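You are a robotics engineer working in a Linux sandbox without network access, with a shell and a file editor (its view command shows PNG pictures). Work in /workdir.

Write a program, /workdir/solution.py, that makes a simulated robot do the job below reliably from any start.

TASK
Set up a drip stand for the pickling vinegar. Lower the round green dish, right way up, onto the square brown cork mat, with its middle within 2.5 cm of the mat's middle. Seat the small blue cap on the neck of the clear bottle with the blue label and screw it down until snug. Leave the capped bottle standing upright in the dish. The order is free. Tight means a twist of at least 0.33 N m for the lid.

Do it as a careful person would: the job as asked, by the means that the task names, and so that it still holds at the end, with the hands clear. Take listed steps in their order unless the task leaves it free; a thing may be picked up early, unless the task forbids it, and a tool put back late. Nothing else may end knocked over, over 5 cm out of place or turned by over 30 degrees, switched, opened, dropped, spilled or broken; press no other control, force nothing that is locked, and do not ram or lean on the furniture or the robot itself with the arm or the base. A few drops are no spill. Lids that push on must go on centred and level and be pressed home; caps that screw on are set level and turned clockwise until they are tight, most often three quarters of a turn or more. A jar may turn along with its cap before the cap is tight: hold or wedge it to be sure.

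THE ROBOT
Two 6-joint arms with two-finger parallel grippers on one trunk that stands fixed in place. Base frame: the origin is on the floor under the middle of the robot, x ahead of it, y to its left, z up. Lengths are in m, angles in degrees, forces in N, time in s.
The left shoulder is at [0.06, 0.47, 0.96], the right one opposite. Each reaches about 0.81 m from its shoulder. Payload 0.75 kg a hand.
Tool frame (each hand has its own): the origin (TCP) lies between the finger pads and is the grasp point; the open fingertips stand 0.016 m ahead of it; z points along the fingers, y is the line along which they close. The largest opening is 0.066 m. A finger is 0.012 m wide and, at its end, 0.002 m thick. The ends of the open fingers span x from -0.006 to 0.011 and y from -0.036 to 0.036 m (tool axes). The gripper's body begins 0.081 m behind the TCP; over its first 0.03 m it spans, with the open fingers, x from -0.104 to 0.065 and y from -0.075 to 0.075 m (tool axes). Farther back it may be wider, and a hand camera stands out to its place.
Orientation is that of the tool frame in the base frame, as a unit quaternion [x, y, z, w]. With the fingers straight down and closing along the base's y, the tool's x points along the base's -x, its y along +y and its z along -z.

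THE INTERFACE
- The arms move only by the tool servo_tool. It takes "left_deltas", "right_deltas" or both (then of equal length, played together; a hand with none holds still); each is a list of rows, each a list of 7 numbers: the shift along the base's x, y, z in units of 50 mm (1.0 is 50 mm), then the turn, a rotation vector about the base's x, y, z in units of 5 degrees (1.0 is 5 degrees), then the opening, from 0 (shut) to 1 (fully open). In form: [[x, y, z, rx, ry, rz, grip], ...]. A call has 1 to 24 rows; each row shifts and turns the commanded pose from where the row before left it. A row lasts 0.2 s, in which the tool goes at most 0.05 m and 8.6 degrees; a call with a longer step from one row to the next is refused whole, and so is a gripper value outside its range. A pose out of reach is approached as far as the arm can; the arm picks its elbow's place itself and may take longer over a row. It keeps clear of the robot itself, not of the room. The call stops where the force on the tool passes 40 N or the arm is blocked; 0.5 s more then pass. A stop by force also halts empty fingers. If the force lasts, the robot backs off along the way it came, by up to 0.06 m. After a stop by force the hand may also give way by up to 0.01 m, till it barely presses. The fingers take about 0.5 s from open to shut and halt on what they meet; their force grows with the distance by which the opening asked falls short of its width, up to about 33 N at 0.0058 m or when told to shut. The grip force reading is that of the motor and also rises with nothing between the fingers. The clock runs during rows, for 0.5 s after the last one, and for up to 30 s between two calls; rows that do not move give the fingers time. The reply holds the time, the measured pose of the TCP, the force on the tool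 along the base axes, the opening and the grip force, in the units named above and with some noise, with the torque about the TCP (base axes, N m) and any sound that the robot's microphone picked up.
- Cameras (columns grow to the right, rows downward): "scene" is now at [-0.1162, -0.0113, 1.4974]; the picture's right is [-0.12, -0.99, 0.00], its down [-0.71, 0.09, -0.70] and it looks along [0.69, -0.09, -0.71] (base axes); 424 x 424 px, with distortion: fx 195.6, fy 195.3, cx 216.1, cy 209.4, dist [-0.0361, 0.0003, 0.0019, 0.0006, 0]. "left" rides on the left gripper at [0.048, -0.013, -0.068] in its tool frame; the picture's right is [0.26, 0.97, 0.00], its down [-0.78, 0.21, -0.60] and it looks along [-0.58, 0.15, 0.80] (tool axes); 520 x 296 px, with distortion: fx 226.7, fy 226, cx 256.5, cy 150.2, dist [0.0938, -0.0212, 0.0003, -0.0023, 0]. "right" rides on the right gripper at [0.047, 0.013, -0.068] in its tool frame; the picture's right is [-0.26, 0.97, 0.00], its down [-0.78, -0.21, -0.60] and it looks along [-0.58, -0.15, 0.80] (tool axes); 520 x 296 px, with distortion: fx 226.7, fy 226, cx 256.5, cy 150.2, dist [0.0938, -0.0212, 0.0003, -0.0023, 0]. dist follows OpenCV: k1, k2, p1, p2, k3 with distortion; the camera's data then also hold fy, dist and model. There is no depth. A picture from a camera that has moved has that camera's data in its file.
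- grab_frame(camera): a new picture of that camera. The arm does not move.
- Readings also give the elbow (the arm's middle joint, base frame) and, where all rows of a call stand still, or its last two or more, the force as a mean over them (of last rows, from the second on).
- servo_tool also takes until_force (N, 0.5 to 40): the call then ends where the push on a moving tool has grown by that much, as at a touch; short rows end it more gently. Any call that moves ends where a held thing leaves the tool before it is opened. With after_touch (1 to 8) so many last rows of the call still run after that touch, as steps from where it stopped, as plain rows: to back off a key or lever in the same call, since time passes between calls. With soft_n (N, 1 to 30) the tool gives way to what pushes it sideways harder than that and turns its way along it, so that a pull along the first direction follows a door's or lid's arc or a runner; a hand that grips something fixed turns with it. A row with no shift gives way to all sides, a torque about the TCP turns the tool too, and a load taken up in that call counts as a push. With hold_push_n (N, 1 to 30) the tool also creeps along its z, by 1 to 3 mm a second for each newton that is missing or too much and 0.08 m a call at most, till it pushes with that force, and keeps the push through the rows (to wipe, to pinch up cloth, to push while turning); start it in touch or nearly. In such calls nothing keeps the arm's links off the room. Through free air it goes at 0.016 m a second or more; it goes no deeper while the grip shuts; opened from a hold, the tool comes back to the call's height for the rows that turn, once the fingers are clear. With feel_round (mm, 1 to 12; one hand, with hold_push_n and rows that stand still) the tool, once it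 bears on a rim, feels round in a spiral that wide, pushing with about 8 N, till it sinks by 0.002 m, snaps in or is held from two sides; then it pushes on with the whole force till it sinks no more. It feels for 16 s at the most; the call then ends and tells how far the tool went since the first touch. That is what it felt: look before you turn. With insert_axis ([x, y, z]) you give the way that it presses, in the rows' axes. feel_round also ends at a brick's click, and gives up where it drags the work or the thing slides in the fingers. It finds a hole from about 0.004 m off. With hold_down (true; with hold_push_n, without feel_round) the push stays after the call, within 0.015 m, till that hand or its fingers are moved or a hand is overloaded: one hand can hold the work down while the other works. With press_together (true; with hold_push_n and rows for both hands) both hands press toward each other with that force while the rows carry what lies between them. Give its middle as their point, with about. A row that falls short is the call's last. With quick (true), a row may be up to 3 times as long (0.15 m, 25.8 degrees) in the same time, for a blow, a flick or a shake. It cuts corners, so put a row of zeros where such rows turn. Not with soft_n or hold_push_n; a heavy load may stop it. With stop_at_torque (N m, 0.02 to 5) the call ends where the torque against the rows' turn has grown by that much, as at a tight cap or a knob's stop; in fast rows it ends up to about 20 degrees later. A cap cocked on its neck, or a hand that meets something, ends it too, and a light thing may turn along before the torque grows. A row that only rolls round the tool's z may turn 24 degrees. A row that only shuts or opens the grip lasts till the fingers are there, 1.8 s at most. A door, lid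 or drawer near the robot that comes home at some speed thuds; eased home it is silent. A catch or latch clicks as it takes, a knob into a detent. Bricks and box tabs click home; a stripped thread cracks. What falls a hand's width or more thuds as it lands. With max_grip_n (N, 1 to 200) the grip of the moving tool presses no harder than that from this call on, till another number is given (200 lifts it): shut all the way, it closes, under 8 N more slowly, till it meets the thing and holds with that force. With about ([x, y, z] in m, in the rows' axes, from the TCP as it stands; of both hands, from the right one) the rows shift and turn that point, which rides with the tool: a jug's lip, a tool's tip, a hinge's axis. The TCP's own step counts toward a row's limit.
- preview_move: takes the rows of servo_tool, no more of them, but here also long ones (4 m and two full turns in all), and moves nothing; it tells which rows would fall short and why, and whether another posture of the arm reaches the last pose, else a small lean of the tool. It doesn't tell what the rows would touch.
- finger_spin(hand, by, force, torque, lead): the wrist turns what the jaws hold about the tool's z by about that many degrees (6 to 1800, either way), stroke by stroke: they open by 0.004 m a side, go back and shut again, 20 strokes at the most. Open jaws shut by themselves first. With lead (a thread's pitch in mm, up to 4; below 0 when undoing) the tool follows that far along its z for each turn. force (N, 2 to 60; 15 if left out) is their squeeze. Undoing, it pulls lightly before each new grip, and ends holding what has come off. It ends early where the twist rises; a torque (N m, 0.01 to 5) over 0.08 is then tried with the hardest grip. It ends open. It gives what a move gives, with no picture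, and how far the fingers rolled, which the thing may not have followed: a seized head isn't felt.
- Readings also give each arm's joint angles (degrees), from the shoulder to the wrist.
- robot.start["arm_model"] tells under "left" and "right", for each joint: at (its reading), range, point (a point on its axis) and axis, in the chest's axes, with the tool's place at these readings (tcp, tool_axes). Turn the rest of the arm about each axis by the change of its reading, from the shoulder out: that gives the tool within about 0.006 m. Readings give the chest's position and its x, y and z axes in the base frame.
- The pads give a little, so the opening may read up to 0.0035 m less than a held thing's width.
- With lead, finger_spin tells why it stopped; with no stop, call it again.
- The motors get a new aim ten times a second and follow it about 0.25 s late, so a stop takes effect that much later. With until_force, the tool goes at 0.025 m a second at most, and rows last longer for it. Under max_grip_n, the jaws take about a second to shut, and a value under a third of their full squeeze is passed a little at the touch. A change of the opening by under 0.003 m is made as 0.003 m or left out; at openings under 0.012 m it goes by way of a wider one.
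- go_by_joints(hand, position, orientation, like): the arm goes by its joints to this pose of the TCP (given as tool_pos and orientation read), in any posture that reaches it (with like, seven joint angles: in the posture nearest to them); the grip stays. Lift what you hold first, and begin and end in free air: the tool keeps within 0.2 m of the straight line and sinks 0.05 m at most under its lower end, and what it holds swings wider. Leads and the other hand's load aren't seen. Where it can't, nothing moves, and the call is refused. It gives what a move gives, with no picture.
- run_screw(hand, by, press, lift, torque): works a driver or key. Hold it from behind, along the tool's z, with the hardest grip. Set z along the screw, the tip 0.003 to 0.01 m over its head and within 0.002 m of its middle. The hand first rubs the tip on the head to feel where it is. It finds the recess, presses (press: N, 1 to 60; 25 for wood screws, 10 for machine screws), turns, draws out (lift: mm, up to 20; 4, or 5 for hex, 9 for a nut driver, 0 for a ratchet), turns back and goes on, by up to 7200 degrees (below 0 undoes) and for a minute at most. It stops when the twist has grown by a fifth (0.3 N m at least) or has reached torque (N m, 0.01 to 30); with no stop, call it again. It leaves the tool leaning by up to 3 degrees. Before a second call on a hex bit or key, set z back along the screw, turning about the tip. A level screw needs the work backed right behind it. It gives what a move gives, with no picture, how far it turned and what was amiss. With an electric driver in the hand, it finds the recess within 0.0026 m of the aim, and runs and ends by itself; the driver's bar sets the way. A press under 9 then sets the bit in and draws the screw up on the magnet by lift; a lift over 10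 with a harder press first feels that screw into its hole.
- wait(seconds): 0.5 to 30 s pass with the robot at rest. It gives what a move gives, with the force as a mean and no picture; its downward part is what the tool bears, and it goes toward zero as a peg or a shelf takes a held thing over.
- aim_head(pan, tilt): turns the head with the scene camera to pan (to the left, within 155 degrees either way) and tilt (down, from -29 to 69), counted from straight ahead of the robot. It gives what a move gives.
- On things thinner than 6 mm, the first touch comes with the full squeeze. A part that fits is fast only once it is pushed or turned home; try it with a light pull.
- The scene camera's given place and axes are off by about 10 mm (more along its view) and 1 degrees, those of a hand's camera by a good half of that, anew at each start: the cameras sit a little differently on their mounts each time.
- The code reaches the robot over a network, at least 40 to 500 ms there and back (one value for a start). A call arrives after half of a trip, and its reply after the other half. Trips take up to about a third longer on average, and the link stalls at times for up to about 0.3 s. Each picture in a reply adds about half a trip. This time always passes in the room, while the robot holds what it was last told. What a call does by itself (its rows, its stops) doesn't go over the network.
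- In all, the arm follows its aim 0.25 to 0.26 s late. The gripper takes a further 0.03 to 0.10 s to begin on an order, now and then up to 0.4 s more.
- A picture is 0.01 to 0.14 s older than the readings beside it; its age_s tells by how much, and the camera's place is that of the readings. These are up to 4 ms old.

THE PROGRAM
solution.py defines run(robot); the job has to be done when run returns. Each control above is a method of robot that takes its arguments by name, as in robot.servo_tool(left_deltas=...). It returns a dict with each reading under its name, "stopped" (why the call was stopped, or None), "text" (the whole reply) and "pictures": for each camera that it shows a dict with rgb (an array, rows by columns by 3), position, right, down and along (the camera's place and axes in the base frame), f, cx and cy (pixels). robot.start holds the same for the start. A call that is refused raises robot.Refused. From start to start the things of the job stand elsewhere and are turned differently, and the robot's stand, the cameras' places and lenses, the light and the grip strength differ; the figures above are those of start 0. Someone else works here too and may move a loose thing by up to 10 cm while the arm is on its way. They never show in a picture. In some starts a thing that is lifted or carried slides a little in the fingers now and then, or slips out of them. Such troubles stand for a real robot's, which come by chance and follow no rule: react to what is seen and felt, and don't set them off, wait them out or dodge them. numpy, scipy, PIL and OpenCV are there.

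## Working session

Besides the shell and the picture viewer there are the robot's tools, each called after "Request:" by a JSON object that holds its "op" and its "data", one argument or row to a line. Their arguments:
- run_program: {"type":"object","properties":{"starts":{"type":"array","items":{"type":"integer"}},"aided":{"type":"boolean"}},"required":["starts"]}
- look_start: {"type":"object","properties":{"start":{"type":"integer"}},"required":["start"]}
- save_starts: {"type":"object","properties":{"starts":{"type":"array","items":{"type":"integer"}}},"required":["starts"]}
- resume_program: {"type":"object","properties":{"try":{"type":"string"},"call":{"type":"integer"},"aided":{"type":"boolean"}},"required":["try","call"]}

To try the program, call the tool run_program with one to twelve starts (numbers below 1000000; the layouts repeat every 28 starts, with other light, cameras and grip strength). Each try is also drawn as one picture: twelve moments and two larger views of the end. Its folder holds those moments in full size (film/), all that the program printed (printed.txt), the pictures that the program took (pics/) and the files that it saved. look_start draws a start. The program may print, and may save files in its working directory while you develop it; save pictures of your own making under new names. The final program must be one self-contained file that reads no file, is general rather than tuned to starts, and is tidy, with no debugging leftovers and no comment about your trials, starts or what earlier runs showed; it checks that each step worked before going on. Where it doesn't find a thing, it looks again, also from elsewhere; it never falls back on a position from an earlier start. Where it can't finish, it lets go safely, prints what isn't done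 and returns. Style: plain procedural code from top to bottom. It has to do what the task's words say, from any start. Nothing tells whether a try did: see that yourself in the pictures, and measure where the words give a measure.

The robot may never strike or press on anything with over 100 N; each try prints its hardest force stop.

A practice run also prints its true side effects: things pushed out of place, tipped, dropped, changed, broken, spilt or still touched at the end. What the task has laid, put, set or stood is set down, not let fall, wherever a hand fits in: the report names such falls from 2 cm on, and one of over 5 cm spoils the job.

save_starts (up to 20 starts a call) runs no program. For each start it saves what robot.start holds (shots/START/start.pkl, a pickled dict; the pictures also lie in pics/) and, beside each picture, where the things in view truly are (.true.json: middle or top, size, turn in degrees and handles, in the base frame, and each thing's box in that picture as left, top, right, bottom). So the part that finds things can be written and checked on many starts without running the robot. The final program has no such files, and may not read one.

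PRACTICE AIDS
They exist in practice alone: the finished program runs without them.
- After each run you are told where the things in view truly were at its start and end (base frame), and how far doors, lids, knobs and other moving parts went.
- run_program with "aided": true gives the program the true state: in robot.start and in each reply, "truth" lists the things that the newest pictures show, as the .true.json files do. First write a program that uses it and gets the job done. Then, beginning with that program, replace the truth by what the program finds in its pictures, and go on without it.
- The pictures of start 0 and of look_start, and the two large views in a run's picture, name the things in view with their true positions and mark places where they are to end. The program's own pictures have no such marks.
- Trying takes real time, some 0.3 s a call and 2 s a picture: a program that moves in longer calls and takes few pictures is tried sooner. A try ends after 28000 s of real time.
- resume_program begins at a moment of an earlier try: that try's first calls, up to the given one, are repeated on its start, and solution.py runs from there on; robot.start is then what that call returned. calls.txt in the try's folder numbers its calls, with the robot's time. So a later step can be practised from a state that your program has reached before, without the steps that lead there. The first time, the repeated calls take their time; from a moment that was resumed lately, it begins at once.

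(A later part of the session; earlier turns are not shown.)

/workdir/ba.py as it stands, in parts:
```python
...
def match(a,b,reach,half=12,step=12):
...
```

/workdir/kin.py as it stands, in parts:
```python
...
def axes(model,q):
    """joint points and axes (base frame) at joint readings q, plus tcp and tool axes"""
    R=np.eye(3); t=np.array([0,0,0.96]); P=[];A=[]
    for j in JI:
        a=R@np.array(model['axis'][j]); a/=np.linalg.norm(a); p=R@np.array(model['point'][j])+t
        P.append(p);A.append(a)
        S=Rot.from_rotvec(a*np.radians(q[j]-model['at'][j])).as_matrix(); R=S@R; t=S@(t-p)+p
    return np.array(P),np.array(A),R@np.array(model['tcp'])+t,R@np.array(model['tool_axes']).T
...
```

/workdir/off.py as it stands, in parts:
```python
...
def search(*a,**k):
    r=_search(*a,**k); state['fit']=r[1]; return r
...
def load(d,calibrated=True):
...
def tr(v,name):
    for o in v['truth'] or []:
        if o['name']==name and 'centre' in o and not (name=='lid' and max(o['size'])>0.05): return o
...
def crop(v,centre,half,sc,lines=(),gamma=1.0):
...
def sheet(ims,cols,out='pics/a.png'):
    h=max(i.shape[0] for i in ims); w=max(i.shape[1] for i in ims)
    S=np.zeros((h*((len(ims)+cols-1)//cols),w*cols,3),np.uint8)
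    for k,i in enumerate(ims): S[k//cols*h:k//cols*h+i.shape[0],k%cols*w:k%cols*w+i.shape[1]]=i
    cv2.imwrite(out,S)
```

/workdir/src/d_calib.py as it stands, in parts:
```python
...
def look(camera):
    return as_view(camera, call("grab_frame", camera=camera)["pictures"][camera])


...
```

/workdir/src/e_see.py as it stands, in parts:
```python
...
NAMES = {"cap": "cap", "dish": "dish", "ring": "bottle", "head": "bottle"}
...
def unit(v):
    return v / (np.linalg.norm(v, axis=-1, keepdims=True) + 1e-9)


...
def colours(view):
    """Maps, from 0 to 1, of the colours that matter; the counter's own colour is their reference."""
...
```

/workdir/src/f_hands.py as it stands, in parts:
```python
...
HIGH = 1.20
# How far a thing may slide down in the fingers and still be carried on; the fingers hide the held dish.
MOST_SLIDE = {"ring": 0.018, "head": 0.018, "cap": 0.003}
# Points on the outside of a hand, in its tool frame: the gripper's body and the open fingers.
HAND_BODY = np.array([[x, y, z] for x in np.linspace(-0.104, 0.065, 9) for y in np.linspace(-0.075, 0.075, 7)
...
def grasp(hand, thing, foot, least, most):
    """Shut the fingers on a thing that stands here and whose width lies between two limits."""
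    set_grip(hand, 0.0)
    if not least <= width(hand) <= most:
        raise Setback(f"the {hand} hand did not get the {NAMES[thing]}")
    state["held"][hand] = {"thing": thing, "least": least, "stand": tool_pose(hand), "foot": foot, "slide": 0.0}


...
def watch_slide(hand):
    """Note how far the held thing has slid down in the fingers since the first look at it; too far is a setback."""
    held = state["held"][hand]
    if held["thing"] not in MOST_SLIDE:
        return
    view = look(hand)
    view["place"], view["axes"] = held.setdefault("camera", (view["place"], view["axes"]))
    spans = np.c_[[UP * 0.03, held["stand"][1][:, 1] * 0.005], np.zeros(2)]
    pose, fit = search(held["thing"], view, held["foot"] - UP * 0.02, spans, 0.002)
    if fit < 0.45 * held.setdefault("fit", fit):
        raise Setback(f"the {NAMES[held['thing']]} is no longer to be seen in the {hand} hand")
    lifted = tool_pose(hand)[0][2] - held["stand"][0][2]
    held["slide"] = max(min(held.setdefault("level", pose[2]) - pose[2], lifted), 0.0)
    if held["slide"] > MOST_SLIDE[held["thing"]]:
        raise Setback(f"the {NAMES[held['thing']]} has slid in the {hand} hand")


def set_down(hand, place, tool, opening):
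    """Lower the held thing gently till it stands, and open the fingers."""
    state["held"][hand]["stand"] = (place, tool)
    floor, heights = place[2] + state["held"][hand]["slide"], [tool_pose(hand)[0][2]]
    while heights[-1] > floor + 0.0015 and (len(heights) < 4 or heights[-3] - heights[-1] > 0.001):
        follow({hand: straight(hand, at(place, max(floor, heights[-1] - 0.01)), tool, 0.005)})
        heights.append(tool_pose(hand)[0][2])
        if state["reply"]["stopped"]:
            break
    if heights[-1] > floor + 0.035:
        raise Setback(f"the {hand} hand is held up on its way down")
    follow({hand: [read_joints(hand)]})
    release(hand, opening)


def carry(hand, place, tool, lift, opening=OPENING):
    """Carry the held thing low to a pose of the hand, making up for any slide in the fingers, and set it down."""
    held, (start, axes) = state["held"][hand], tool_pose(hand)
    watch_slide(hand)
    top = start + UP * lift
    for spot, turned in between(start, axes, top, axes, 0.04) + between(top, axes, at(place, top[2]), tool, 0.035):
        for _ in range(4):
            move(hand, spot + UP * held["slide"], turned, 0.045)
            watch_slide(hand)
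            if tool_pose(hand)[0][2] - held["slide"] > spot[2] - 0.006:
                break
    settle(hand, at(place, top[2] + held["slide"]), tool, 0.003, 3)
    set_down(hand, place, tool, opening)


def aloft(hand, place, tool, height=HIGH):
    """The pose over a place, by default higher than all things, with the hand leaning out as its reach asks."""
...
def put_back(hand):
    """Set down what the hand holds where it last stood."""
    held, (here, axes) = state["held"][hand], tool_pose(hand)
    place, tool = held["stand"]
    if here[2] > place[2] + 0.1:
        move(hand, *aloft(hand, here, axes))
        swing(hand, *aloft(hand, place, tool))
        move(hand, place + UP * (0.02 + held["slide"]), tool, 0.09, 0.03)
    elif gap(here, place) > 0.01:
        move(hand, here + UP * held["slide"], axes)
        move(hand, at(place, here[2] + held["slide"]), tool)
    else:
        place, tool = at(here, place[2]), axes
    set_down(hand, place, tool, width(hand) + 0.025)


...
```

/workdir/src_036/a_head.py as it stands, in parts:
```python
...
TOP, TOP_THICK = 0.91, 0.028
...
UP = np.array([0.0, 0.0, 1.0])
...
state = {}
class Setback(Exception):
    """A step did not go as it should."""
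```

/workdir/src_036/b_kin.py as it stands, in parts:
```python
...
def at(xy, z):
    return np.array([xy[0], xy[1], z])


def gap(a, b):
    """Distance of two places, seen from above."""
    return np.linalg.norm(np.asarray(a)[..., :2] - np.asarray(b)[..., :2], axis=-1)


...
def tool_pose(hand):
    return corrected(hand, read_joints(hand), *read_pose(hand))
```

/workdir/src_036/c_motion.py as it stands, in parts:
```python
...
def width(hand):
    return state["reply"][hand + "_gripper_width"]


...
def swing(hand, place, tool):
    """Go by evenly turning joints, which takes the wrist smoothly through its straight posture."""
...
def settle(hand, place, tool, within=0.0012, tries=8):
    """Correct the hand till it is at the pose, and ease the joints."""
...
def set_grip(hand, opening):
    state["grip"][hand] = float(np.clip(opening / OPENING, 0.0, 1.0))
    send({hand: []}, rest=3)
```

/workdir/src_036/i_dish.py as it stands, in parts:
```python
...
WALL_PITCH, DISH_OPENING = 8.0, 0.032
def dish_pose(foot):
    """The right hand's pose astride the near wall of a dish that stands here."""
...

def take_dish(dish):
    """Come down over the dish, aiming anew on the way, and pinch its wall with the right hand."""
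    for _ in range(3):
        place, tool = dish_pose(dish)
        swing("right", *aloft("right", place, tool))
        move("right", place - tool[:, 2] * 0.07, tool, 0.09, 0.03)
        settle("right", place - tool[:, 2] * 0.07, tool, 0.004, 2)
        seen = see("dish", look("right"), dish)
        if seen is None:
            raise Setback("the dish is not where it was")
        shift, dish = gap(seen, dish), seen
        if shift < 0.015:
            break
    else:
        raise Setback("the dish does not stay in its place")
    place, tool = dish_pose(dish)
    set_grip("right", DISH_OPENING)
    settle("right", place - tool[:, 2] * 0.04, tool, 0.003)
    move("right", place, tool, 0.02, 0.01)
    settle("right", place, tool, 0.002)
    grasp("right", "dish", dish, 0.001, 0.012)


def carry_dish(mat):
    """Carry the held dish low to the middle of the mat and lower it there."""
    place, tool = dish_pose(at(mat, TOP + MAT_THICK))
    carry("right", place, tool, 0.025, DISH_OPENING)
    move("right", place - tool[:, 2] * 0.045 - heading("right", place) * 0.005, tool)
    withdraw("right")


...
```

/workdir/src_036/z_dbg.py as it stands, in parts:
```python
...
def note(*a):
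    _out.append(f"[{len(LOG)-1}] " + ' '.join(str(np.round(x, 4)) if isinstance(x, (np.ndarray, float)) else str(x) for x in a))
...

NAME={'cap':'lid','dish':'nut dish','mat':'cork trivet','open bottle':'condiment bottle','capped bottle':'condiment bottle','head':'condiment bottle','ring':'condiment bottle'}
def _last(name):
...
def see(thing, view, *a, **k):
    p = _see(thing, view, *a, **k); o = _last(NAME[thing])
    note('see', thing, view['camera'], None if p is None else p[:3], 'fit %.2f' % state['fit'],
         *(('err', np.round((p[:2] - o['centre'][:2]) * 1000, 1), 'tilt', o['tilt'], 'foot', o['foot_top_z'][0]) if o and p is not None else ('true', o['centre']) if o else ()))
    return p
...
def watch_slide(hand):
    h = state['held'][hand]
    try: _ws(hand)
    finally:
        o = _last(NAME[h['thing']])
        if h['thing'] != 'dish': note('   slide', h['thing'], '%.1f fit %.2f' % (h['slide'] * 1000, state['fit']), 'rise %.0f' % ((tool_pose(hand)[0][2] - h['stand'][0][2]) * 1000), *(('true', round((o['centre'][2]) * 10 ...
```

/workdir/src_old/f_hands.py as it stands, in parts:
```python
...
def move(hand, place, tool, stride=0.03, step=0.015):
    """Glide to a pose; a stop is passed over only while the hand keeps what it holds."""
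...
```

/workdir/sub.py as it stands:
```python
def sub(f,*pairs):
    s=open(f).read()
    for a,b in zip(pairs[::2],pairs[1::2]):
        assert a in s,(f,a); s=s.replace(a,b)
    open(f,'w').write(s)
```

```bash
cd /workdir && sed -i "s/NAME={'cap':'lid','dish':'nut dish',/NAME={'cap':'lid','dish':'nut dish','rim':'nut dish',/" off.py src/z_dbg.py && cat > t77.py <<'EOF'
exec(open("off.py").read())
held=[]
for d in sorted(glob.glob('runs/041_*')):
    L,V=load(d); grip=None; lastcall=-10
    for v in V:
        if v['camera']!='scene' or v['call']<27: continue
        state['reply']=v['reply']; o=tr(v,'nut dish'); w=width('right')
        if w<0.012 and o:
            colours(v); p,T=tool_pose('right')
            rec=dict(v={k:v[k] for k in ('camera','place','axes','focal','centre','dist','call','rgb')},o=o,p=p,T=T,run=d[5:],F=v['reply']['right_ft_force'],w=w)
            rec['v']['colours']={'green':v['colours']['green']}
            if grip is None or v['call']-lastcall>8: grip=[]; held.append(grip)
            grip.append(rec); lastcall=v['call']
pickle.dump(held,open('/tmp/headdata.pkl','wb')); print([len(g) for g in held])
for g in held[:3]:
    print(g[0]['run'])
    for r in g: print('  ',r['v']['call'],'rise %.1f'%((r['p'][2]-g[0]['p'][2])*1e3),'foot %.0f'%((r['o']['foot_top_z'][0]-TOP)*1e3),'c %.0f'%((r['o']['centre'][2]-.9305)*1e3),'tilt',r['o']['tilt'],r['w'],r['F'][2])
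ims=[crop(r['v'],r['o']['centre'],30,4) for g in held[:6] for r in g[::max(1,len(g)//6)][:6]]
sheet(ims,6)
EOF
python3 t77.py
```

```text
[14, 19, 20, 14, 17, 19, 16, 22, 20, 13, 19, 18, 15, 18, 15, 15, 22, 17]
041_start10
   45 rise 0.0 foot 0 c -0 tilt 0 0.0044 3.5
   47 rise 18.0 foot 13 c 15 tilt 3 0.0044 -12.3
   49 rise 39.8 foot 40 c 39 tilt 0 0.0044 -12.2
   51 rise 44.4 foot 44 c 44 tilt 0 0.0044 -8.1
   53 rise 39.1 foot 38 c 38 tilt 1 0.0044 -6.2
   55 rise 39.3 foot 37 c 38 tilt 1 0.0044 -7.5
   57 rise 39.1 foot 37 c 38 tilt 1 0.0044 -7.8
   59 rise 39.1 foot 37 c 38 tilt 1 0.0044 -8.0
   61 rise 39.0 foot 37 c 38 tilt 1 0.0044 -6.2
   63 rise 32.0 foot 31 c 31 tilt 1 0.0044 3.8
   65 rise 22.7 foot 20 c 21 tilt 2 0.0044 3.4
   67 rise 13.0 foot 11 c 11 tilt 2 0.0044 4.5
   69 rise 6.5 foot 6 c 7 tilt 1 0.0044 6.2
   71 rise 6.0 foot 6 c 7 tilt 0 0.0044 -1.4
041_start10
   94 rise 0.0 foot 6 c 6 tilt 0 0.0026 -0.4
   96 rise 10.1 foot 13 c 14 tilt 2 0.0026 -11.9
   98 rise 18.8 foot 25 c 24 tilt 0 0.0026 -5.8
   100 rise 18.7 foot 24 c 24 tilt 0 0.0026 -2.4
   102 rise 17.8 foot 24 c 23 tilt 0 0.0026 2.6
   104 rise 17.6 foot 23 c 23 tilt 1 0.0026 -7.5
   107 rise 18.5 foot 6 c 7 tilt 0 0.0022 0.3
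   109 rise 36.0 foot 17 c 20 tilt 4 0.0022 -11.9
   111 rise 44.0 foot 26 c 28 tilt 3 0.0022 0.1
   113 rise 40.9 foot 23 c 25 tilt 3 0.0022 0.5
   115 rise 41.7 foot 23 c 25 tilt 3 0.0022 -0.5
   117 rise 40.5 foot 21 c 24 tilt 3 0.0022 -0.4
   119 rise 40.5 foot 21 c 24 tilt 4 0.0022 -0.5
   121 rise 40.9 foot 22 c 24 tilt 3 0.0026 -0.6
   123 rise 34.8 foot 16 c 18 tilt 3 0.0026 5.3
   125 rise 24.9 foot 5 c 8 tilt 4 0.0026 4.4
   127 rise 16.2 foot 0 c 2 tilt 2 0.0022 6.9
   129 rise 13.0 foot 0 c -0 tilt 0 0.0022 7.0
   131 rise 12.6 foot 0 c -0 tilt 0 0.0022 -0.3
041_start10
   154 rise 0.0 foot 0 c -0 tilt 0 0.0026 1.9
   156 rise 5.3 foot -1 c 3 tilt 3 0.0022 -10.8
   158 rise 10.6 foot 5 c 7 tilt 3 0.0022 -11.4
   160 rise 12.9 foot 9 c 10 tilt 2 0.0022 -9.6
   162 rise 13.3 foot 8 c 10 tilt 2 0.0022 -2.4
   164 rise 13.2 foot 8 c 10 tilt 3 0.0022 -4.9
   167 rise 13.9 foot 0 c -0 tilt 0 0.0022 -0.3
   169 rise 36.4 foot 17 c 19 tilt 3 0.0022 -12.0
   171 rise 43.0 foot 25 c 27 tilt 2 0.0022 -6.8
   173 rise 40.9 foot 23 c 24 tilt 3 0.0022 -5.9
   175 rise 39.0 foot 20 c 23 tilt 3 0.0022 -7.6
   177 rise 38.9 foot 21 c 23 tilt 3 0.0022 -6.5
   179 rise 40.7 foot 22 c 24 tilt 3 0.0022 -7.9
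   181 rise 38.9 foot 20 c 23 tilt 3 0.0022 -6.8
   183 rise 39.5 foot 21 c 23 tilt 3 0.0022 -7.9
   185 rise 31.9 foot 14 c 16 tilt 2 0.0022 5.5
   187 rise 22.1 foot 5 c 7 tilt 1 0.0022 1.5
   189 rise 21.0 foot 6 c 7 tilt 1 0.0022 4.9
   191 rise 19.1 foot 6 c 6 tilt 0 0.0026 8.5
   193 rise 18.9 foot 6 c 6 tilt 0 0.0026 6.0
```

View /workdir/pics/a.png

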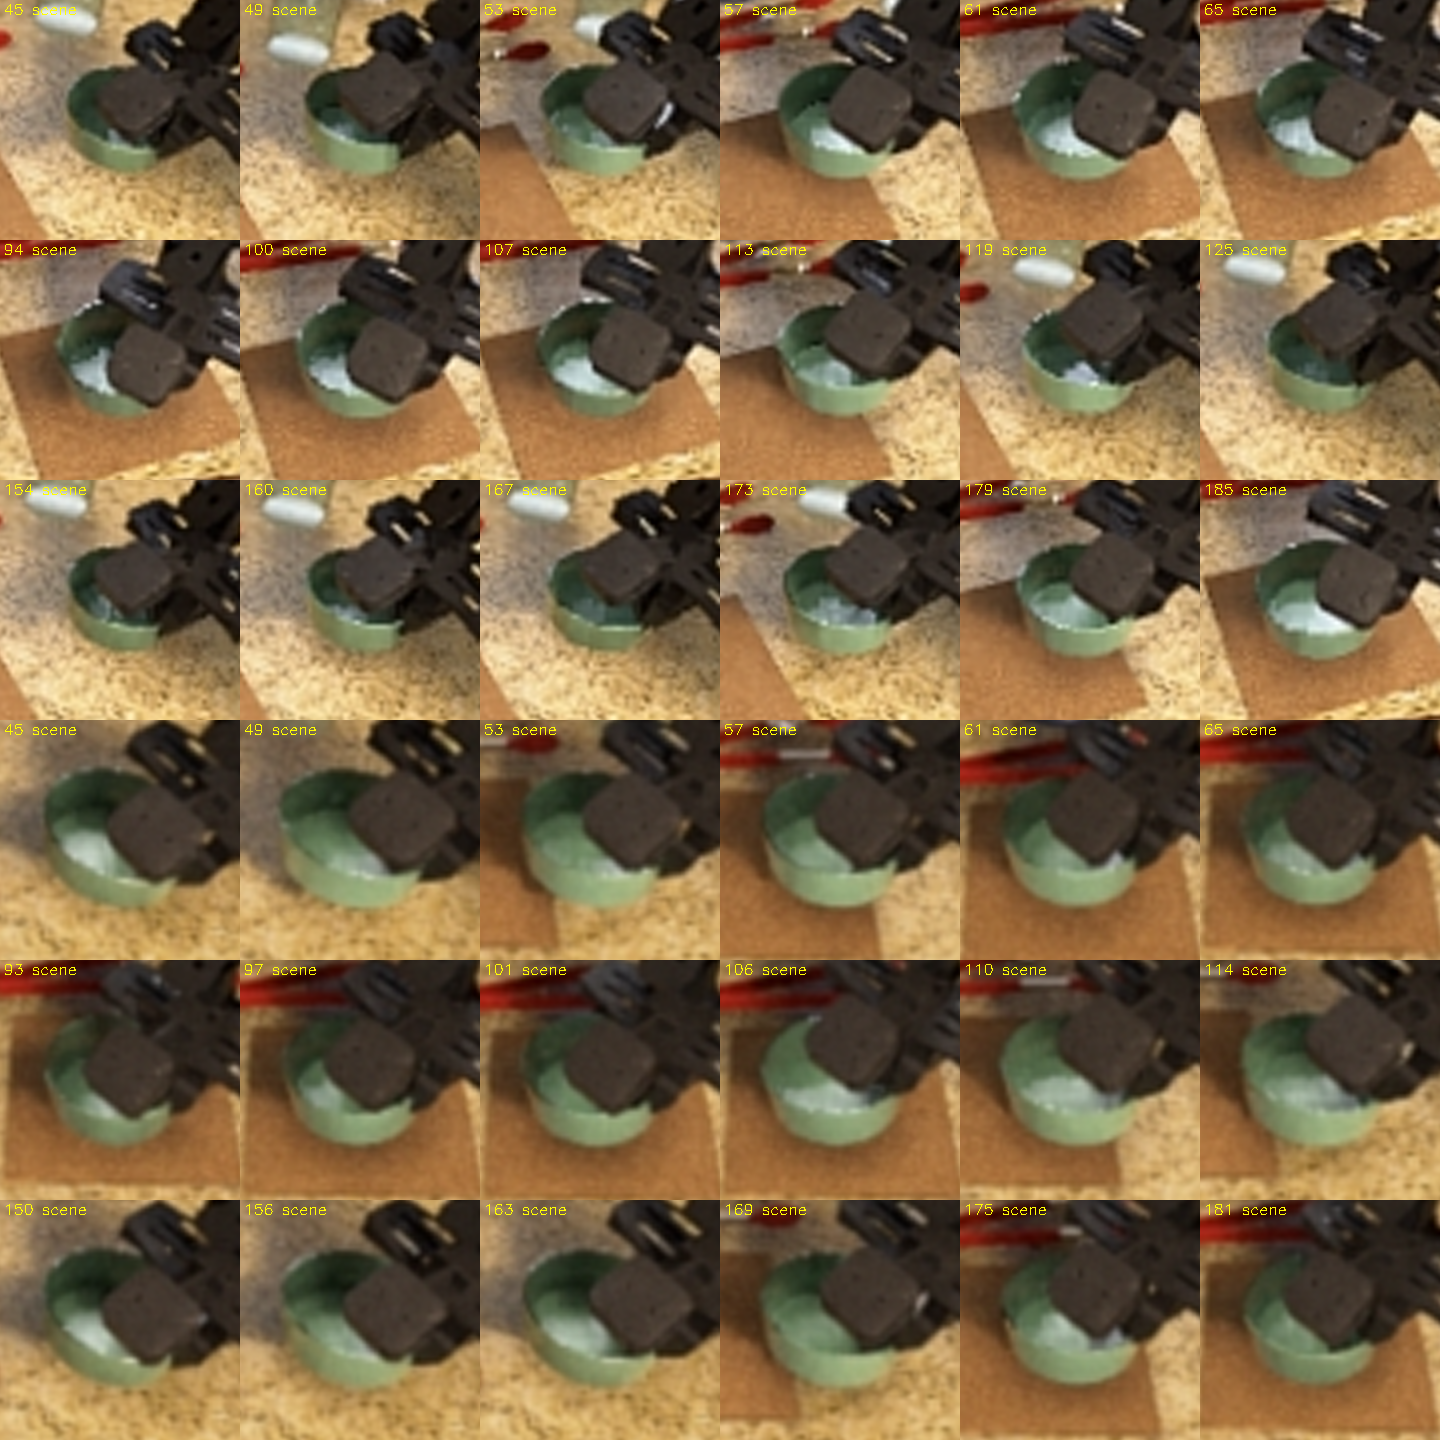

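```bash
cd /workdir && cat > t78.py <<'EOF'
exec(open("off.py").read())
held=pickle.load(open('/tmp/headdata.pkl','rb'))
state.update(seen={},balance=None)
def hv(verbose=False,side=0.005,step=.002):
    E=[]
    for g in held:
        foot=at(g[0]['o']['centre'],g[0]['o']['foot_top_z'][0]); first=None; row=[]; p0,T0=g[0]['p'],g[0]['T']
        for r in g:
            if r['w']<.001: break
            back=T0@r['T'].T
            v=dict(r['v'],place=p0+back@(r['v']['place']-r['p']),axes=back@r['v']['axes'])
            across=unit(np.cross(foot-v['place'],UP))
            spans=np.c_[[UP*.03,across*side],np.zeros(2)]
            pose,fit=search('dish',v,foot-UP*.02,spans,step)
            first=first or (pose[2],fit)
            rise=r['p'][2]-p0[2]
            true=rise-(r['o']['foot_top_z'][0]-foot[2])
            row.append((true*1e3,(first[0]-pose[2])*1e3,fit/first[1],fit))
        E+=row
        if verbose: print(g[0]['run'],'f0 %.2f'%first[1],' '.join('%.0f/%.0f'%x[:2] for x in row),'minratio %.2f'%min(x[2] for x in row))
    E=np.array(E); e=E[:,1]-E[:,0]; print(' held err',np.round(np.percentile(e,[0,2,10,50,90,98,100]),1),'min ratio',E[:,2].min().round(2))
hv(True)
for s in (.002,.01): hv(side=s)
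EOF
python3 t78.py; grep -n "def project" -A14 src/d_calib.py; grep -n "def look" -A8 src/d_calib.py; grep -n "def as_view" -A16 src/d_calib.py
```

```text
041_start10 f0 0.31 0/0 5/3 -0/2 0/-0 1/-1 2/1 2/2 2/0 2/2 1/2 3/-1 2/-1 0/-0 -0/-1 minratio 1.00
041_start10 f0 0.37 0/0 3/3 -0/3 1/3 -0/2 1/3 19/17 25/22 24/22 24/22 25/23 26/20 25/21 25/24 25/24 26/27 22/22 19/20 19/17 minratio 0.75
041_start10 f0 0.31 0/0 6/1 6/3 4/6 5/5 5/7 14/13 19/18 18/15 18/15 19/14 18/15 19/15 19/14 19/14 18/15 17/14 15/12 13/11 13/11 minratio 0.89
041_start12 f0 0.29 0/0 7/6 6/8 6/5 5/7 6/5 6/6 6/6 5/6 4/5 6/6 5/7 1/2 1/2 minratio 1.00
041_start12 f0 0.40 0/0 7/3 5/2 4/5 4/4 20/17 30/24 30/24 31/24 31/23 32/26 32/25 32/28 31/27 31/26 21/16 21/17 minratio 0.68
041_start12 f0 0.28 0/0 5/3 6/4 4/4 4/3 4/3 13/13 19/18 17/16 18/15 19/13 18/17 18/15 19/15 17/13 14/12 14/12 12/12 12/11 minratio 1.00
041_start13 f0 0.35 0/0 8/2 6/5 5/6 5/4 7/6 6/4 6/6 6/4 6/4 7/3 7/3 6/2 7/3 -0/-2 -0/-1 minratio 0.92
041_start13 f0 0.43 0/0 8/5 6/3 6/3 6/3 6/4 19/16 28/24 28/24 27/24 28/25 28/24 29/27 29/27 29/26 29/28 29/28 29/26 30/28 22/22 19/18 19/18 minratio 0.72
041_start13 f0 0.33 0/0 8/3 7/4 5/3 5/4 14/12 20/15 19/17 20/19 19/17 21/16 20/13 20/14 21/14 20/14 20/15 20/15 15/12 13/10 14/10 minratio 0.97
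041_start14 f0 0.18 0/0 8/8 5/7 4/11 6/6 5/5 7/7 6/4 6/6 6/6 6/4 4/4 4/3 minratio 1.00
041_start14 f0 0.39 0/0 6/4 6/4 5/6 19/18 36/28 37/27 37/28 37/26 36/27 36/31 37/32 37/28 34/28 23/20 20/17 20/20 20/15 20/15 minratio 0.63
041_start14 f0 0.26 0/0 7/-0 6/-0 4/3 6/1 6/2 12/6 18/12 16/10 16/7 17/9 18/8 17/9 17/10 18/8 16/8 16/9 15/8 minratio 1.00
041_start15 f0 0.24 0/0 6/6 5/8 4/11 6/10 6/7 5/8 5/7 5/8 5/10 6/8 5/6 3/4 -0/3 -0/3 minratio 0.96
041_start15 f0 0.46 0/0 7/2 6/3 5/3 5/2 19/18 30/24 29/24 28/25 31/26 32/28 31/30 31/26 30/27 31/25 23/19 19/16 19/16 minratio 0.51
041_start15 f0 0.26 0/0 7/2 7/3 7/3 14/10 20/17 18/19 19/20 19/18 19/18 19/15 18/16 17/15 16/13 15/13 minratio 1.00
041_start17 f0 0.30 0/0 7/2 5/3 4/3 6/2 6/0 6/1 6/0 8/-0 6/-1 7/-2 7/0 6/-2 1/-4 1/-4 minratio 1.00
041_start17 f0 0.42 0/0 5/3 4/4 5/4 5/5 5/5 18/17 24/22 27/23 27/24 26/22 27/26 26/24 27/26 26/27 27/25 26/28 26/27 23/22 21/22 18/22 18/20 minratio 0.70
041_start17 f0 0.31 0/0 6/4 5/6 6/7 13/14 18/18 17/16 18/16 18/17 18/16 19/15 19/13 19/12 19/13 19/12 14/11 13/10 minratio 0.94
 held err [-11.5  -8.7  -6.3  -2.    1.2   3.6   7.6] min ratio 0.51
 held err [-11.5  -8.7  -6.2  -2.    1.1   2.5   5.6] min ratio 0.4
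 held err [-11.5  -9.1  -6.5  -1.9   1.4   3.6   7.4] min ratio 0.53
36:def project(view, points):
37-    """Pixels (column, row) of points; far outside the picture for those it cannot show."""
38-    local = (points - view["place"]) @ view["axes"]
39-    depth = np.maximum(local[..., 2], 1e-6)
40-    x, y = local[..., 0] / depth, local[..., 1] / depth
41-    unseen = x * x + y * y > 3.0
42-    x, y = np.where(unseen, 0.0, x), np.where(unseen, 0.0, y)
43-    k1, k2, p1, p2, k3 = view["dist"]
44-    r2 = x * x + y * y
45-    gain = 1 + r2 * (k1 + r2 * (k2 + r2 * k3))
46-    pixels = np.stack([x * gain + 2 * p1 * x * y + p2 * (r2 + 2 * x * x),
47-                       y * gain + 2 * p2 * x * y + p1 * (r2 + 2 * y * y)], -1)
48-    return np.where(unseen[..., None], -1e4, pixels * view["focal"] + view["centre"])
49-
50-
32:def look(camera):
33-    return as_view(camera, call("grab_frame", camera=camera)["pictures"][camera])
34-
35-
36-def project(view, points):
37-    """Pixels (column, row) of points; far outside the picture for those it cannot show."""
38-    local = (points - view["place"]) @ view["axes"]
39-    depth = np.maximum(local[..., 2], 1e-6)
40-    x, y = local[..., 0] / depth, local[..., 1] / depth
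18:def as_view(camera, picture):
19-    axes = Rotation.from_matrix(np.column_stack([picture["right"], picture["down"], picture["along"]])).as_matrix()
20-    place, joints = np.array(picture["position"]), None
21-    if camera in HANDS:
22-        tool_place, tool = read_pose(camera)
23-        place, joints = tool_place + tool @ CAMERA_ON_HAND[camera], read_joints(camera)
24-    view = {"camera": camera, "rgb": np.ascontiguousarray(picture["rgb"]), "given": (place, axes), "joints": joints,
25-            "focal": np.array([picture["f"], picture.get("fy", picture["f"])]),
26-            "centre": np.array([picture["cx"], picture["cy"]]),
27-            "dist": np.array(picture.get("dist", np.zeros(5)), float)}
28-    view["place"], view["axes"] = modelled_pose(view)
29-    return view
30-
31-
32-def look(camera):
33-    return as_view(camera, call("grab_frame", camera=camera)["pictures"][camera])
34-
```

```bash
cd /workdir && cat src/h_cap.py; cat t65.py
```

```text
# ---------------------------------------------------------------- the cap

CAP_GRIP_HEIGHT, CAP_OPENING, CAP_WIDTHS = 0.021, 0.05, (0.026, 0.036)
# The left hand's roll at which it has most of a clockwise turn before it.
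WOUND_UP = -165.0


def choose_parking(cap, bottle, workplace):
    """A place for the cap near the left shoulder, away from the bottle's way to the workplace."""
    spots = GRID[::5, ::5].reshape(-1, 3)
    reach = gap(spots, SHOULDER["left"])
    usable = ((spots[:, 0] > state["edge"] + 0.06) & (reach > 0.26) & (reach < 0.42) & (spots[:, 1] < 0.5)
              & (off_path(spots, bottle, workplace) > ROOM_FOR_HAND + 0.02)
              & (off_mat(spots, state["seen"]["mat"]) > 0.03))
    if not usable.any():
        raise Setback("there is no free place for the cap")
    return spots[usable][gap(spots[usable], cap).argmin()]


def cap_approach(cap, bottle, leans):
    """The room beside the bottle and the tool axes of the best way down to the cap; the fingers close level."""
    place, choices = cap + UP * CAP_GRIP_HEIGHT, []
    for lean in leans:
        for angle in range(-150, 151, 15):
            tool = facing("left", cap, 0.0, angle) @ turn([0.0, np.radians(lean), 0.0])
            way = [(place, tool)] + between(place + UP * 0.04, tool, *aloft("left", place, tool), 0.05)
            room = clearance("left", way, bottle)
            choices.append((min(room, 0.025) - 2e-4 * abs(lean) - 2e-5 * abs(angle), room, tool))
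    return max(choices, key=lambda choice: choice[0])[1:]


def take_cap(cap, bottle, leans):
    """Pick the cap from above with the left hand, which may lean by one of these angles; returns where it lay."""
    for _ in range(3):
        room, tool = cap_approach(cap, bottle, leans)
        if room < 0.003:
            raise Setback("the hand has no room at the cap")
        swing("left", *aloft("left", cap, tool))
        move("left", cap + UP * (CAP_GRIP_HEIGHT + 0.04), tool, 0.09, 0.03)
        settle("left", cap + UP * (CAP_GRIP_HEIGHT + 0.04), tool, 0.002)
        seen = see("cap", look("left"), cap)
        if seen is None:
            raise Setback("the cap is not where it was")
        shift, cap = gap(seen, cap), seen
        if shift < 0.012:
            break
        move("left", *aloft("left", *tool_pose("left")), 0.12, 0.03)
    else:
        raise Setback("the cap does not stay in its place")
    set_grip("left", CAP_OPENING)
    place = cap + UP * (CAP_GRIP_HEIGHT - 0.007) - tool[:, 2] * 0.007
    settle("left", place + UP * 0.025, tool, 0.002)
    move("left", place, tool, 0.016, 0.008)
    settle("left", place, tool)
    seen = see("cap", look("left"), cap, 0.02)
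    if seen is None or gap(seen, cap) > 0.005:
        raise Setback("the cap is not between the fingers")
    grasp("left", "cap", seen, *CAP_WIDTHS)
    return seen


def park_cap(cap, bottle, parking):
    cap = take_cap(cap, bottle, (0, 15, -15, 30, -30, 42, -42))
    start, tool = tool_pose("left")
    carry("left", start + parking - cap, tool, 0.016, CAP_OPENING)
    withdraw("left")


def lies_on_back(cap):
    """Whether the left hand's camera looks into the cap's hollow, which is much darker than the near rim before it."""
    view, angles = look("left"), np.radians(np.linspace(-45, 45, 13))[:, None]
    toward = unit(at(view["place"] - cap, 0.0))
    rays = toward * np.cos(angles) + np.cross(UP, toward) * np.sin(angles)
    points = cap + UP * CAP_HEIGHT + rays * np.linspace(0.01, 0.019, 10)[:, None, None]
    light = sample(view["rgb"], project(view, points))[..., 2] + 3.0
    return np.median((light[:-2] / light[2:]).min(0)) < 0.42


def fingertips_at(cap, height, angle, lean):
    """The left hand's pose, rolled by an angle and leaning, with its fingertips so high over the cap's place."""
    tool = facing("left", cap, 0.0, angle) @ turn([0.0, np.radians(lean), 0.0])
    return cap + UP * height - tool[:, 2] * 0.012, tool


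def turn_over(cap, bottle):
    """Right the gripped cap by two quarter turns; between them it stands on its side."""
    before, after = 40.0, -46.0
    rooms = {angle: clearance("left", [fingertips_at(cap, 0.014, angle, lean) for lean in (before, 0.0, after)], bottle)
             for angle in range(-150, 151, 15)}
    angle = max(rooms, key=lambda angle: min(rooms[angle], 0.02) - 1e-5 * abs(angle))
    if rooms[angle] < 0.003:
        raise Setback("the hand has no room to turn the cap over")
    release("left", CAP_OPENING)
    move("left", *aloft("left", *tool_pose("left")), 0.06, 0.03)
    swing("left", *aloft("left", *fingertips_at(cap, 0.04, angle, 0.0)))
    move("left", *fingertips_at(cap, 0.04, angle, 0.0), 0.06, 0.03)
    for gripped, left in ((0.011, 0.017), (0.0155, 0.013)):
        for height in (0.024, gripped):
            move("left", *fingertips_at(cap, height, angle, before), 0.016, 0.008)
            settle("left", *fingertips_at(cap, height, angle, before))
        grasp("left", "cap", cap, *CAP_WIDTHS)
        for lean in (before, after):
            move("left", *fingertips_at(cap, 0.028, angle, lean))
        settle("left", *fingertips_at(cap, 0.025, angle, after), 0.002)
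        set_down("left", *fingertips_at(cap, left, angle, after), CAP_OPENING)
    move("left", *fingertips_at(cap, 0.04, angle, after))


def rim_of_cap(depth):
    """The middle of the held cap's rim, which lies so deep under the TCP."""
    place, tool = tool_pose("left")
    return place + tool[:, 2] * depth


def aim_at_neck(bottle, depth):
    """Where the held cap's rim has to go to be on the neck, from one picture that shows them both."""
    view, rim = look("left"), rim_of_cap(depth)
    sight = unit(rim - view["place"])
    side = unit(np.cross(sight, UP))
    pose, fit = search("cap", view, rim, np.c_[[side, np.cross(sight, side), sight], np.zeros(3)] * 0.01, 0.002)
    neck = see("ring", view, bottle, 0.015)
    if fit < 0.25 or neck is None:
        raise Setback("the cap is not to be seen over the neck")
    ray = pose[:3] + UP * CAP_HEIGHT / 2 - view["place"]
    cap = view["place"] + ray * (rim[2] + CAP_HEIGHT / 2 - view["place"][2]) / ray[2]
    return at(rim + neck - cap, bottle[2] + BOTTLE_HEIGHT)


def lower_cap(aim, depth):
    """Steer the held cap down on a place in short steps till it bears; returns how far below the place it is then."""
    heights = [np.inf, np.inf]
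    while len(heights) < 30:
        place, tool = tool_pose("left")
        free = follow({"left": [posture("left", place + at(0.6 * (aim - rim_of_cap(depth)), -0.0015), tool)]})
        heights.append(rim_of_cap(depth)[2] - aim[2])
        if not free or heights[-1] < 0.005 and heights[-3] - heights[-1] < 0.0007:
            break
    return -heights[-1]


def seat_cap(bottle, depth):
    """Line the held cap up with the neck by eye and lower it; if it stays on the rim, lift it and try beside that."""
    tool = facing("left", bottle, 0.0, WOUND_UP)
    swing("left", *aloft("left", bottle - heading("left", bottle) * 0.04, tool))
    watch_slide("left")
    neck = bottle + UP * BOTTLE_HEIGHT
    for attempt in range(16):
        for _ in range(3):
            over = neck + UP * (depth + 0.017) - tool[:, 0] * 0.004
            move("left", over, tool)
            settle("left", over, tool, 0.002, 3)
            seen = aim_at_neck(bottle, depth)
            shift, neck = gap(seen, neck), seen
            if shift < 0.003:
                break
        spiral = turn(UP * -2.4 * attempt) @ tool[:, 0] * 0.0007 * np.sqrt(attempt)
        if lower_cap(neck + spiral, depth) > 0.006:
            return
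        move("left", tool_pose("left")[0] + UP * 0.012, tool)
    raise Setback("the cap does not go on the neck")


def twist():
    """The clockwise twist that the left hand reads."""
    return -np.dot(state["reply"]["left_moment"], read_pose("left")[1][:, 2])


def roll(place, by):
    """Turn the left wrist clockwise while the hand is kept upright at a place."""
    goal, now = posture("left", place, facing("left", place, 0.0)), read_joints("left")
    goal[5] = now[5] - np.radians(by)
    follow({"left": np.linspace(now, goal, int(abs(by) / 5.0) + 2)[1:]}, rest=2)


def stand_over(place):
    """Have the left hand upright at a place, whatever its roll."""
    wrist = np.degrees(read_joints("left")[5] + state["offsets"]["left"][5])
    settle("left", place, facing("left", place, 0.0, -wrist))


def regrip(place, back=0.0):
    """Let the cap sit level on the neck, turn the open hand back by some degrees and take the cap anew."""
    release("left", CAP_OPENING)
    stand_over(place)
    if back:
        roll(place, -back)
        stand_over(place)
    grasp("left", "cap", place - UP * CAP_GRIP_HEIGHT, *CAP_WIDTHS)


def put_cap_on():
    """Seat the cap with the left hand while the right hand holds the bottle on the counter."""
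    state["edge"] = counter_edge(look("scene"))
    find("mat")
    find("dish")
    bottle, cap = find("open bottle"), find("cap")
    workplace = choose_workplace(bottle, cap)
    if (gap(cap, workplace) < ROOM_FOR_HAND or off_path(cap, bottle, workplace) < 0.06
            or cap_approach(cap, workplace, (0,))[0] < 0.012):
        parking = choose_parking(cap, bottle, workplace)
        park_cap(cap, bottle, parking)
        cap = parking
    bottle = bring_bottle("open bottle", bottle, workplace)
    cap = take_cap(cap, bottle, (0,))
    if lies_on_back(cap):
        turn_over(cap, bottle)
        raise Setback("the cap lay on its back and had to be turned over")
    place, tool = tool_pose("left")
    watch_slide("left")
    move("left", place + UP * 0.04, tool)
    watch_slide("left")
    move("left", *aloft("left", place, tool), 0.12, 0.03)
    seat_cap(take_bottle("right", "open bottle", bottle, SHOULDER_GRIP), place[2] - cap[2])
    state["held"]["left"]["stand"] = tool_pose("left")


def retake_capped_bottle():
    """Take hold of the bottle with the right hand and bring the open left hand down round its cap."""
    bottle = find("capped bottle")
    bottle = bring_bottle("capped bottle", bottle, choose_workplace(bottle))
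    bottle = take_bottle("right", "capped bottle", bottle, SHOULDER_GRIP)
    tool = facing("left", bottle, 0.0, WOUND_UP)
    swing("left", *aloft("left", bottle - heading("left", bottle) * 0.04, tool))
    for over in (0.035, 0.03):
        settle("left", bottle + UP * (BOTTLE_HEIGHT + over), tool, 0.002)
        bottle = see("head", look("left"), bottle, 0.02)
        if bottle is None:
            raise Setback("the cap is not to be seen on the bottle")
    move("left", bottle + UP * (BOTTLE_HEIGHT + CAP_GRIP_HEIGHT - 0.012), tool, 0.01, 0.005)


def tighten_cap():
    """Turn the seated cap clockwise, in ever finer steps, till the twist has risen well over its running value."""
    fresh = state["held"]["right"] is not None
    if not fresh:
        retake_capped_bottle()
    place = tool_pose("left")[0]
    regrip(place)
    turned, stiff, twists, running = 0.0, 0.0, [0.0], 0.1
    while turned < 800.0:
        if np.degrees(read_joints("left")[5]) < -160.0:
            regrip(place, 220.0)
        by = 30.0 if fresh and turned < 200.0 else 6.0 if np.mean(twists[-2:]) < running + 0.13 else 2.0
        roll(at(place, min(place[2] - 0.001, tool_pose("left")[0][2])), by)
        turned += by
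        twists.append(twist())
        if by == 30.0:
            running = np.clip(np.median(twists[1:]), 0.03, 0.12)
        rise = np.mean(twists[-3:]) - running
        stiff = stiff + by if rise > 0.33 else 0.0
        tnote(turned, rise)  # DEV
        if rise > 0.47 or stiff > 20.0:
            for hand in HANDS:
                release(hand)
                withdraw(hand)
            return
    raise Setback("the cap does not get tight")


from off import *
import re
# replay the slide measure with a wider search on every recorded carry
def replay(d, verbose):
    L,V=load(d); N=open(d+'/notes.txt').read().split('\n'); byc={v['call']:v for v in V}
    foot=None; out=[]
    for i,l in enumerate(N):
        m=re.match(r'\[(\d+)\] see (ring|head|cap) (left) \[(.*?)\]',l)
        if m: last=np.array(m.group(4).split(),float)
        m=re.match(r'\[(\d+)\] > grasp left (ring|head|cap)',l)
        if m:
            state['reply']=L[int(m.group(1))+1][2]; held={'foot':last,'stand':tool_pose('left'),'thing':m.group(2)}
        m=re.match(r'\[(\d+)\]\s+slide (ring|head) (\S+) fit (\S+) rise (\S+)',l)
        if m:
            v=dict(byc[int(m.group(1))]); v['place'],v['axes']=held.setdefault('camera',(v['place'],v['axes']))
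            T=held['stand'][1]; row=[]
            for name,spans,c in (('A',[UP*0.03,T[:,1]*0.005],0.02),('B',[UP*0.03,T[:,1]*0.006,heading('left',held['foot'])*0.006],0.02)):
                pose,fit=search(held['thing'],v,held['foot']-UP*c,np.c_[spans,np.zeros(len(spans))],0.002)
                s=held.setdefault(name,pose[2])-pose[2]; row+=[s*1000,fit]
            out.append([int(m.group(1)),float(m.group(3)),float(m.group(4)),float(m.group(5))]+row)
    out=np.array(out); big=(out[:,[1,4,6]].max(1)>8)|(out[:,2]<0.25)
    print(d[5:],'quiet: A %.1f..%.1f fit>=%.2f  B %.1f..%.1f fit>=%.2f'%(out[~big,4].min(),out[~big,4].max(),out[~big,5].min(),out[~big,6].min(),out[~big,6].max(),out[~big,7].min()))
    for r in out[big]: print('    ',np.round(r,2))
for d in sys.argv[1:]: replay(d,0)
```

```bash
cd /workdir && cat > t79.py <<'EOF'
import re,glob,pickle,numpy as np,os
rows={}
for d in sorted(glob.glob('runs/03[2-8]_*')+glob.glob('runs/04*')):
    if not os.path.exists(d+'/notes.txt'): continue
    L=pickle.load(open(d+'/log.pkl','rb')); thing={}
    for l in open(d+'/notes.txt'):
        m=re.match(r'\[(\d+)\] > grasp (\w+) (\w+)',l)
        if m: thing[m.group(2)]=m.group(3)
        m=re.match(r'\[(\d+)\] > set_down (\w+)',l)
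        if m:
            k=int(m.group(1)); h=m.group(2); seq=[]
            g=None
            for n,kw,r in L[k+1:k+40]:
                if n!='servo_tool': continue
                rr=kw.get(h+'_deltas')
                if not rr or rr[-1][6]>0: break
                seq.append((r[h+'_tool_pos'][2],r[h+'_ft_force'][2]))
            rows.setdefault((h,thing[h]),[]).append((d[5:],np.array(seq)))
for key,R in rows.items():
    free=np.concatenate([s[:-1][s[:-1,0]>s[-1,0]+.008,1] for _,s in R if len(s)>1]); mx=np.array([s[:,1].max() for _,s in R])
    print(key,len(R),'free',np.percentile(free,[0,50,90,99,100]) if len(free) else '','max',np.percentile(mx,[0,50,90,100]))
    for d,s in R:
        if s[:,1].max()>18: print('   ',d,' '.join('%.0f/%.0f'%((z-s[-1,0])*1e3,f) for z,f in s))
EOF
python3 t79.py
```

```text
('left', 'ring') 28 free [2.3   4.7   5.82  6.152 6.2  ] max [ 0.4   5.6   6.97 11.2 ]Traceback (most recent call last):
  File "/workdir/t79.py", line 20, in <module>
    free=np.concatenate([s[:-1][s[:-1,0]>s[-1,0]+.008,1] for _,s in R if len(s)>1]); mx=np.array([s[:,1].max() for _,s in R])
ValueError: need at least one array to concatenate
```

```bash
cd /workdir && sed -i 's/for _,s in R if len(s)>1\]); mx=np.array(\[s\[:,1\].max() for _,s in R\])/for _,s in R if len(s)>1]+[[]]); R=[x for x in R if len(x[1])]; mx=np.array([s[:,1].max() for _,s in R]+[0])/' t79.py && python3 t79.py
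```

```text
('left', 'ring') 28 free [2.3   4.7   5.82  6.152 6.2  ] max [ 0.    5.6   6.78 11.2 ]
('right', 'ring') 8 free  max [-0.6   0.2   0.48  0.8 ]
('right', 'dish') 55 free [ 0.     4.5    9.55  24.025 25.   ] max [ 0.   8.1 33.3 38.5]
    038_start140 2/7 0/18 0/21 0/28 0/16
    038_start145 10/17 10/23 9/25 8/34 5/38 -0/-4 0/-3
    038_start147 0/18 0/21 0/27 0/18
    040_start1 13/1 6/4 4/19 3/24 1/36 -0/1 0/1
    040_start1 11/0 8/17 8/24 5/29 1/28 -0/-1 0/-3
    040_start2 12/0 7/5 0/5 0/21 0/28 0/20
    040_start2 5/4 -0/16 0/22 0/25 0/15
    040_start3 4/7 -0/18 -0/33 -0/-1 0/-3
    040_start4 13/2 5/10 4/30 1/34 -0/2 0/1
    040_start4 15/2 8/5 1/10 -0/33 0/1 0/1
    040_start6 10/1 6/6 4/22 3/30 1/34 0/3 0/3
    040_start6 16/2 10/4 2/6 0/23 0/30 0/1 0/1
    040_start8 6/3 1/5 0/17 0/29 0/18
    040_start8 16/0 10/5 2/6 0/18 0/30 0/38 0/30
    040_start8 8/5 0/10 0/19 0/25 0/18
('left', 'head') 16 free [-3.9   2.4   3.42  4.21  4.6 ] max [0.   3.5  4.84 8.1 ]
('left', 'cap') 45 free [-0.1    6.15   7.32   7.935  8.   ] max [0.   7.85 9.35 9.9 ]
```

```bash
cd /workdir && cat > /tmp/ed.py <<'EOF'
import sys; sys.path.insert(0,'/workdir')
from sub import sub
sub('src/f_hands.py',
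'''# How far a thing may slide down in the fingers and still be carried on; the fingers hide the held dish.
MOST_SLIDE = {"ring": 0.018, "head": 0.018, "cap": 0.003}
''','''# How far a thing may slide down in the fingers and still be carried on, and how far the dish sags when lifted.
MOST_SLIDE = {"ring": 0.018, "head": 0.018, "cap": 0.003, "dish": 0.011}
DISH_SAG = 0.004
''',
'''    held = state["held"][hand]
    if held["thing"] not in MOST_SLIDE:
        return
    view = look(hand)
    view["place"], view["axes"] = held.setdefault("camera", (view["place"], view["axes"]))
    spans = np.c_[[UP * 0.03, held["stand"][1][:, 1] * 0.005], np.zeros(2)]
    pose, fit = search(held["thing"], view, held["foot"] - UP * 0.02, spans, 0.002)
    if fit < 0.45 * held.setdefault("fit", fit):
        raise Setback(f"the {NAMES[held['thing']]} is no longer to be seen in the {hand} hand")
    lifted = tool_pose(hand)[0][2] - held["stand"][0][2]
    held["slide"] = max(min(held.setdefault("level", pose[2]) - pose[2], lifted), 0.0)
    if held["slide"] > MOST_SLIDE[held["thing"]]:
        raise Setback(f"the {NAMES[held['thing']]} has slid in the {hand} hand")
''','''    held = state["held"][hand]
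    thing, (start, tool) = held["thing"], held["stand"]
    # The fingers hide the dish from their own camera. The view is taken back, with the hand, to where it gripped.
    view, (here, axes) = look("scene" if thing == "dish" else hand), tool_pose(hand)
    view["place"], view["axes"] = start + tool @ axes.T @ (view["place"] - here), tool @ axes.T @ view["axes"]
    side = unit(np.cross(held["foot"] - view["place"], UP))
    pose, fit = search(thing, view, held["foot"] - UP * 0.02, np.c_[[UP * 0.03, side * 0.005], np.zeros(2)], 0.002)
    if fit < 0.45 * held.setdefault("fit", fit):
        raise Setback(f"the {NAMES[thing]} is no longer to be seen in the {hand} hand")
    level = held.setdefault("level", pose[2] - DISH_SAG * (thing == "dish"))
    held["slide"] = max(min(level - pose[2], here[2] - start[2]), 0.0)
    if held["slide"] > MOST_SLIDE[thing]:
        raise Setback(f"the {NAMES[thing]} has slid in the {hand} hand")
''',
'''        if state["reply"]["stopped"]:
            break
    if heights[-1] > floor''','''        bears = state["reply"][hand + "_ft_force"][2] > 14.0 and heights[-2] - heights[-1] < 0.004
        if bears or state["reply"]["stopped"]:
            break
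    if heights[-1] > floor''',
'''at(place, top[2]), tool, 0.035):''','''at(place, top[2]), tool, 0.03):''',
'''    """Set down what the hand holds where it last stood."""''','''    """Set down what the hand holds where it last stood; the dish, which cannot topple, goes straight down."""''',
'''    elif gap(here, place) > 0.01:''','''    elif gap(here, place) > 0.01 and held["thing"] != "dish":''')
s=open('src/i_dish.py').read()
a=s.index('def take_dish'); b=s.index('def carry_dish')
s=s[:a]+'''def aim_at_dish(dish, over):
    """Bring the right hand so far over its grip on the dish; returns where its camera then sees the dish."""
    place, tool = dish_pose(dish)
    move("right", place - tool[:, 2] * over, tool, 0.09, 0.03)
    settle("right", place - tool[:, 2] * over, tool, 0.003, 4)
    seen = see("rim", look("right"), dish)
    if seen is None or gap(seen, dish) > 0.02:
        raise Setback("the dish is not where it was")
    return seen


def take_dish(dish):
    """Come down over the dish, aiming anew on the way, and pinch its wall with the right hand."""
    swing("right", *aloft("right", *dish_pose(dish)))
    dish = aim_at_dish(dish, 0.07)
    set_grip("right", DISH_OPENING)
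    dish = aim_at_dish(dish, 0.04)
    place, tool = dish_pose(dish)
    settle("right", place - tool[:, 2] * 0.035, tool, 0.003)
    move("right", place, tool, 0.02, 0.01)
    settle("right", place, tool, 0.002)
    grasp("right", "dish", dish, 0.001, 0.012)


'''+s[b:]
s=s.replace('carry("right", place, tool, 0.025, DISH_OPENING)','carry("right", place, tool, 0.03, DISH_OPENING)')
open('src/i_dish.py','w').write(s)
sub('src/z_dbg.py',"if h['thing'] != 'dish': note('   slide'","note('   slide'")
EOF
python3 /tmp/ed.py && cat > t80.py <<'EOF'
exec(open("off.py").read())
import re
# replay the new watch_slide on recorded carries and compare with the recorded values
E=[]
for d in sorted(glob.glob('runs/03[3-8]_*')):
    if not os.path.exists(d+'/notes.txt'): continue
    L,V=load(d); byc={v['call']:v for v in V}
    for l in open(d+'/notes.txt'):
        m=re.match(r'\[(\d+)\] see (ring|head|cap) (left) \[(.*?)\]',l)
        if m: last=np.array(m.group(4).split(),float)
        m=re.match(r'\[(\d+)\] > grasp left (ring|head|cap)',l)
        if m:
            state['reply']=L[int(m.group(1))+1][2]; state['held']['left']={'foot':last,'stand':tool_pose('left'),'thing':m.group(2),'slide':0.}
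        m=re.match(r'\[(\d+)\]\s+slide (ring|head|cap) (\S+) fit (\S+) rise (\S+)',l)
        if m:
            v=dict(byc[int(m.group(1))]); state['reply']=v['reply']; look=lambda c: v
            try: watch_slide('left'); t=''
            except Setback as e: t=str(e)
            s=state['held']['left']['slide']*1e3; E.append((s-float(m.group(3)),state['fit']-float(m.group(4))))
            if t or abs(E[-1][0])>1.5: print(d[5:],m.group(1),m.group(2),'old',m.group(3),m.group(4),'new %.1f %.2f'%(s,state['fit']),t)
E=np.array(E); print(len(E),E.min(0),E.max(0))
EOF
python3 t80.py
```

```text
033_start127 61 ring old 0.0 0.63 new 1.6 0.63 
033_start132 90 ring old 28.9 0.42 new 28.9 0.42 the bottle has slid in the left hand
034_start16 100 cap old 0.0 0.55 new 41.5 0.51 the cap has slid in the left hand
034_start16 134 cap old 0.0 0.71 new 41.6 0.53 the cap has slid in the left hand
034_start16 170 cap old 0.0 0.71 new 43.1 0.56 the cap has slid in the left hand
034_start16 207 cap old 0.0 0.64 new 42.3 0.55 the cap has slid in the left hand
034_start5 132 cap old 0.0 0.66 new 0.0 0.15 the cap is no longer to be seen in the left hand
034_start5 182 cap old 0.0 0.72 new 0.0 0.15 the cap is no longer to be seen in the left hand
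034_start5 233 cap old 0.0 0.73 new 0.0 0.17 the cap is no longer to be seen in the left hand
034_start5 291 cap old 0.0 0.75 new 0.0 0.18 the cap is no longer to be seen in the left hand
034_start7 54 cap old 0.0 0.67 new 40.0 0.49 the cap has slid in the left hand
034_start7 88 cap old 0.0 0.67 new 41.3 0.48 the cap has slid in the left hand
034_start7 125 cap old 0.0 0.65 new 42.8 0.44 the cap has slid in the left hand
034_start7 162 cap old 0.0 0.65 new 42.6 0.46 the cap has slid in the left hand
036_start20 89 ring old 27.3 0.43 new 27.1 0.43 the bottle has slid in the left hand
540 [-1.2889 -0.5658] [43.1111  0.0375]
```

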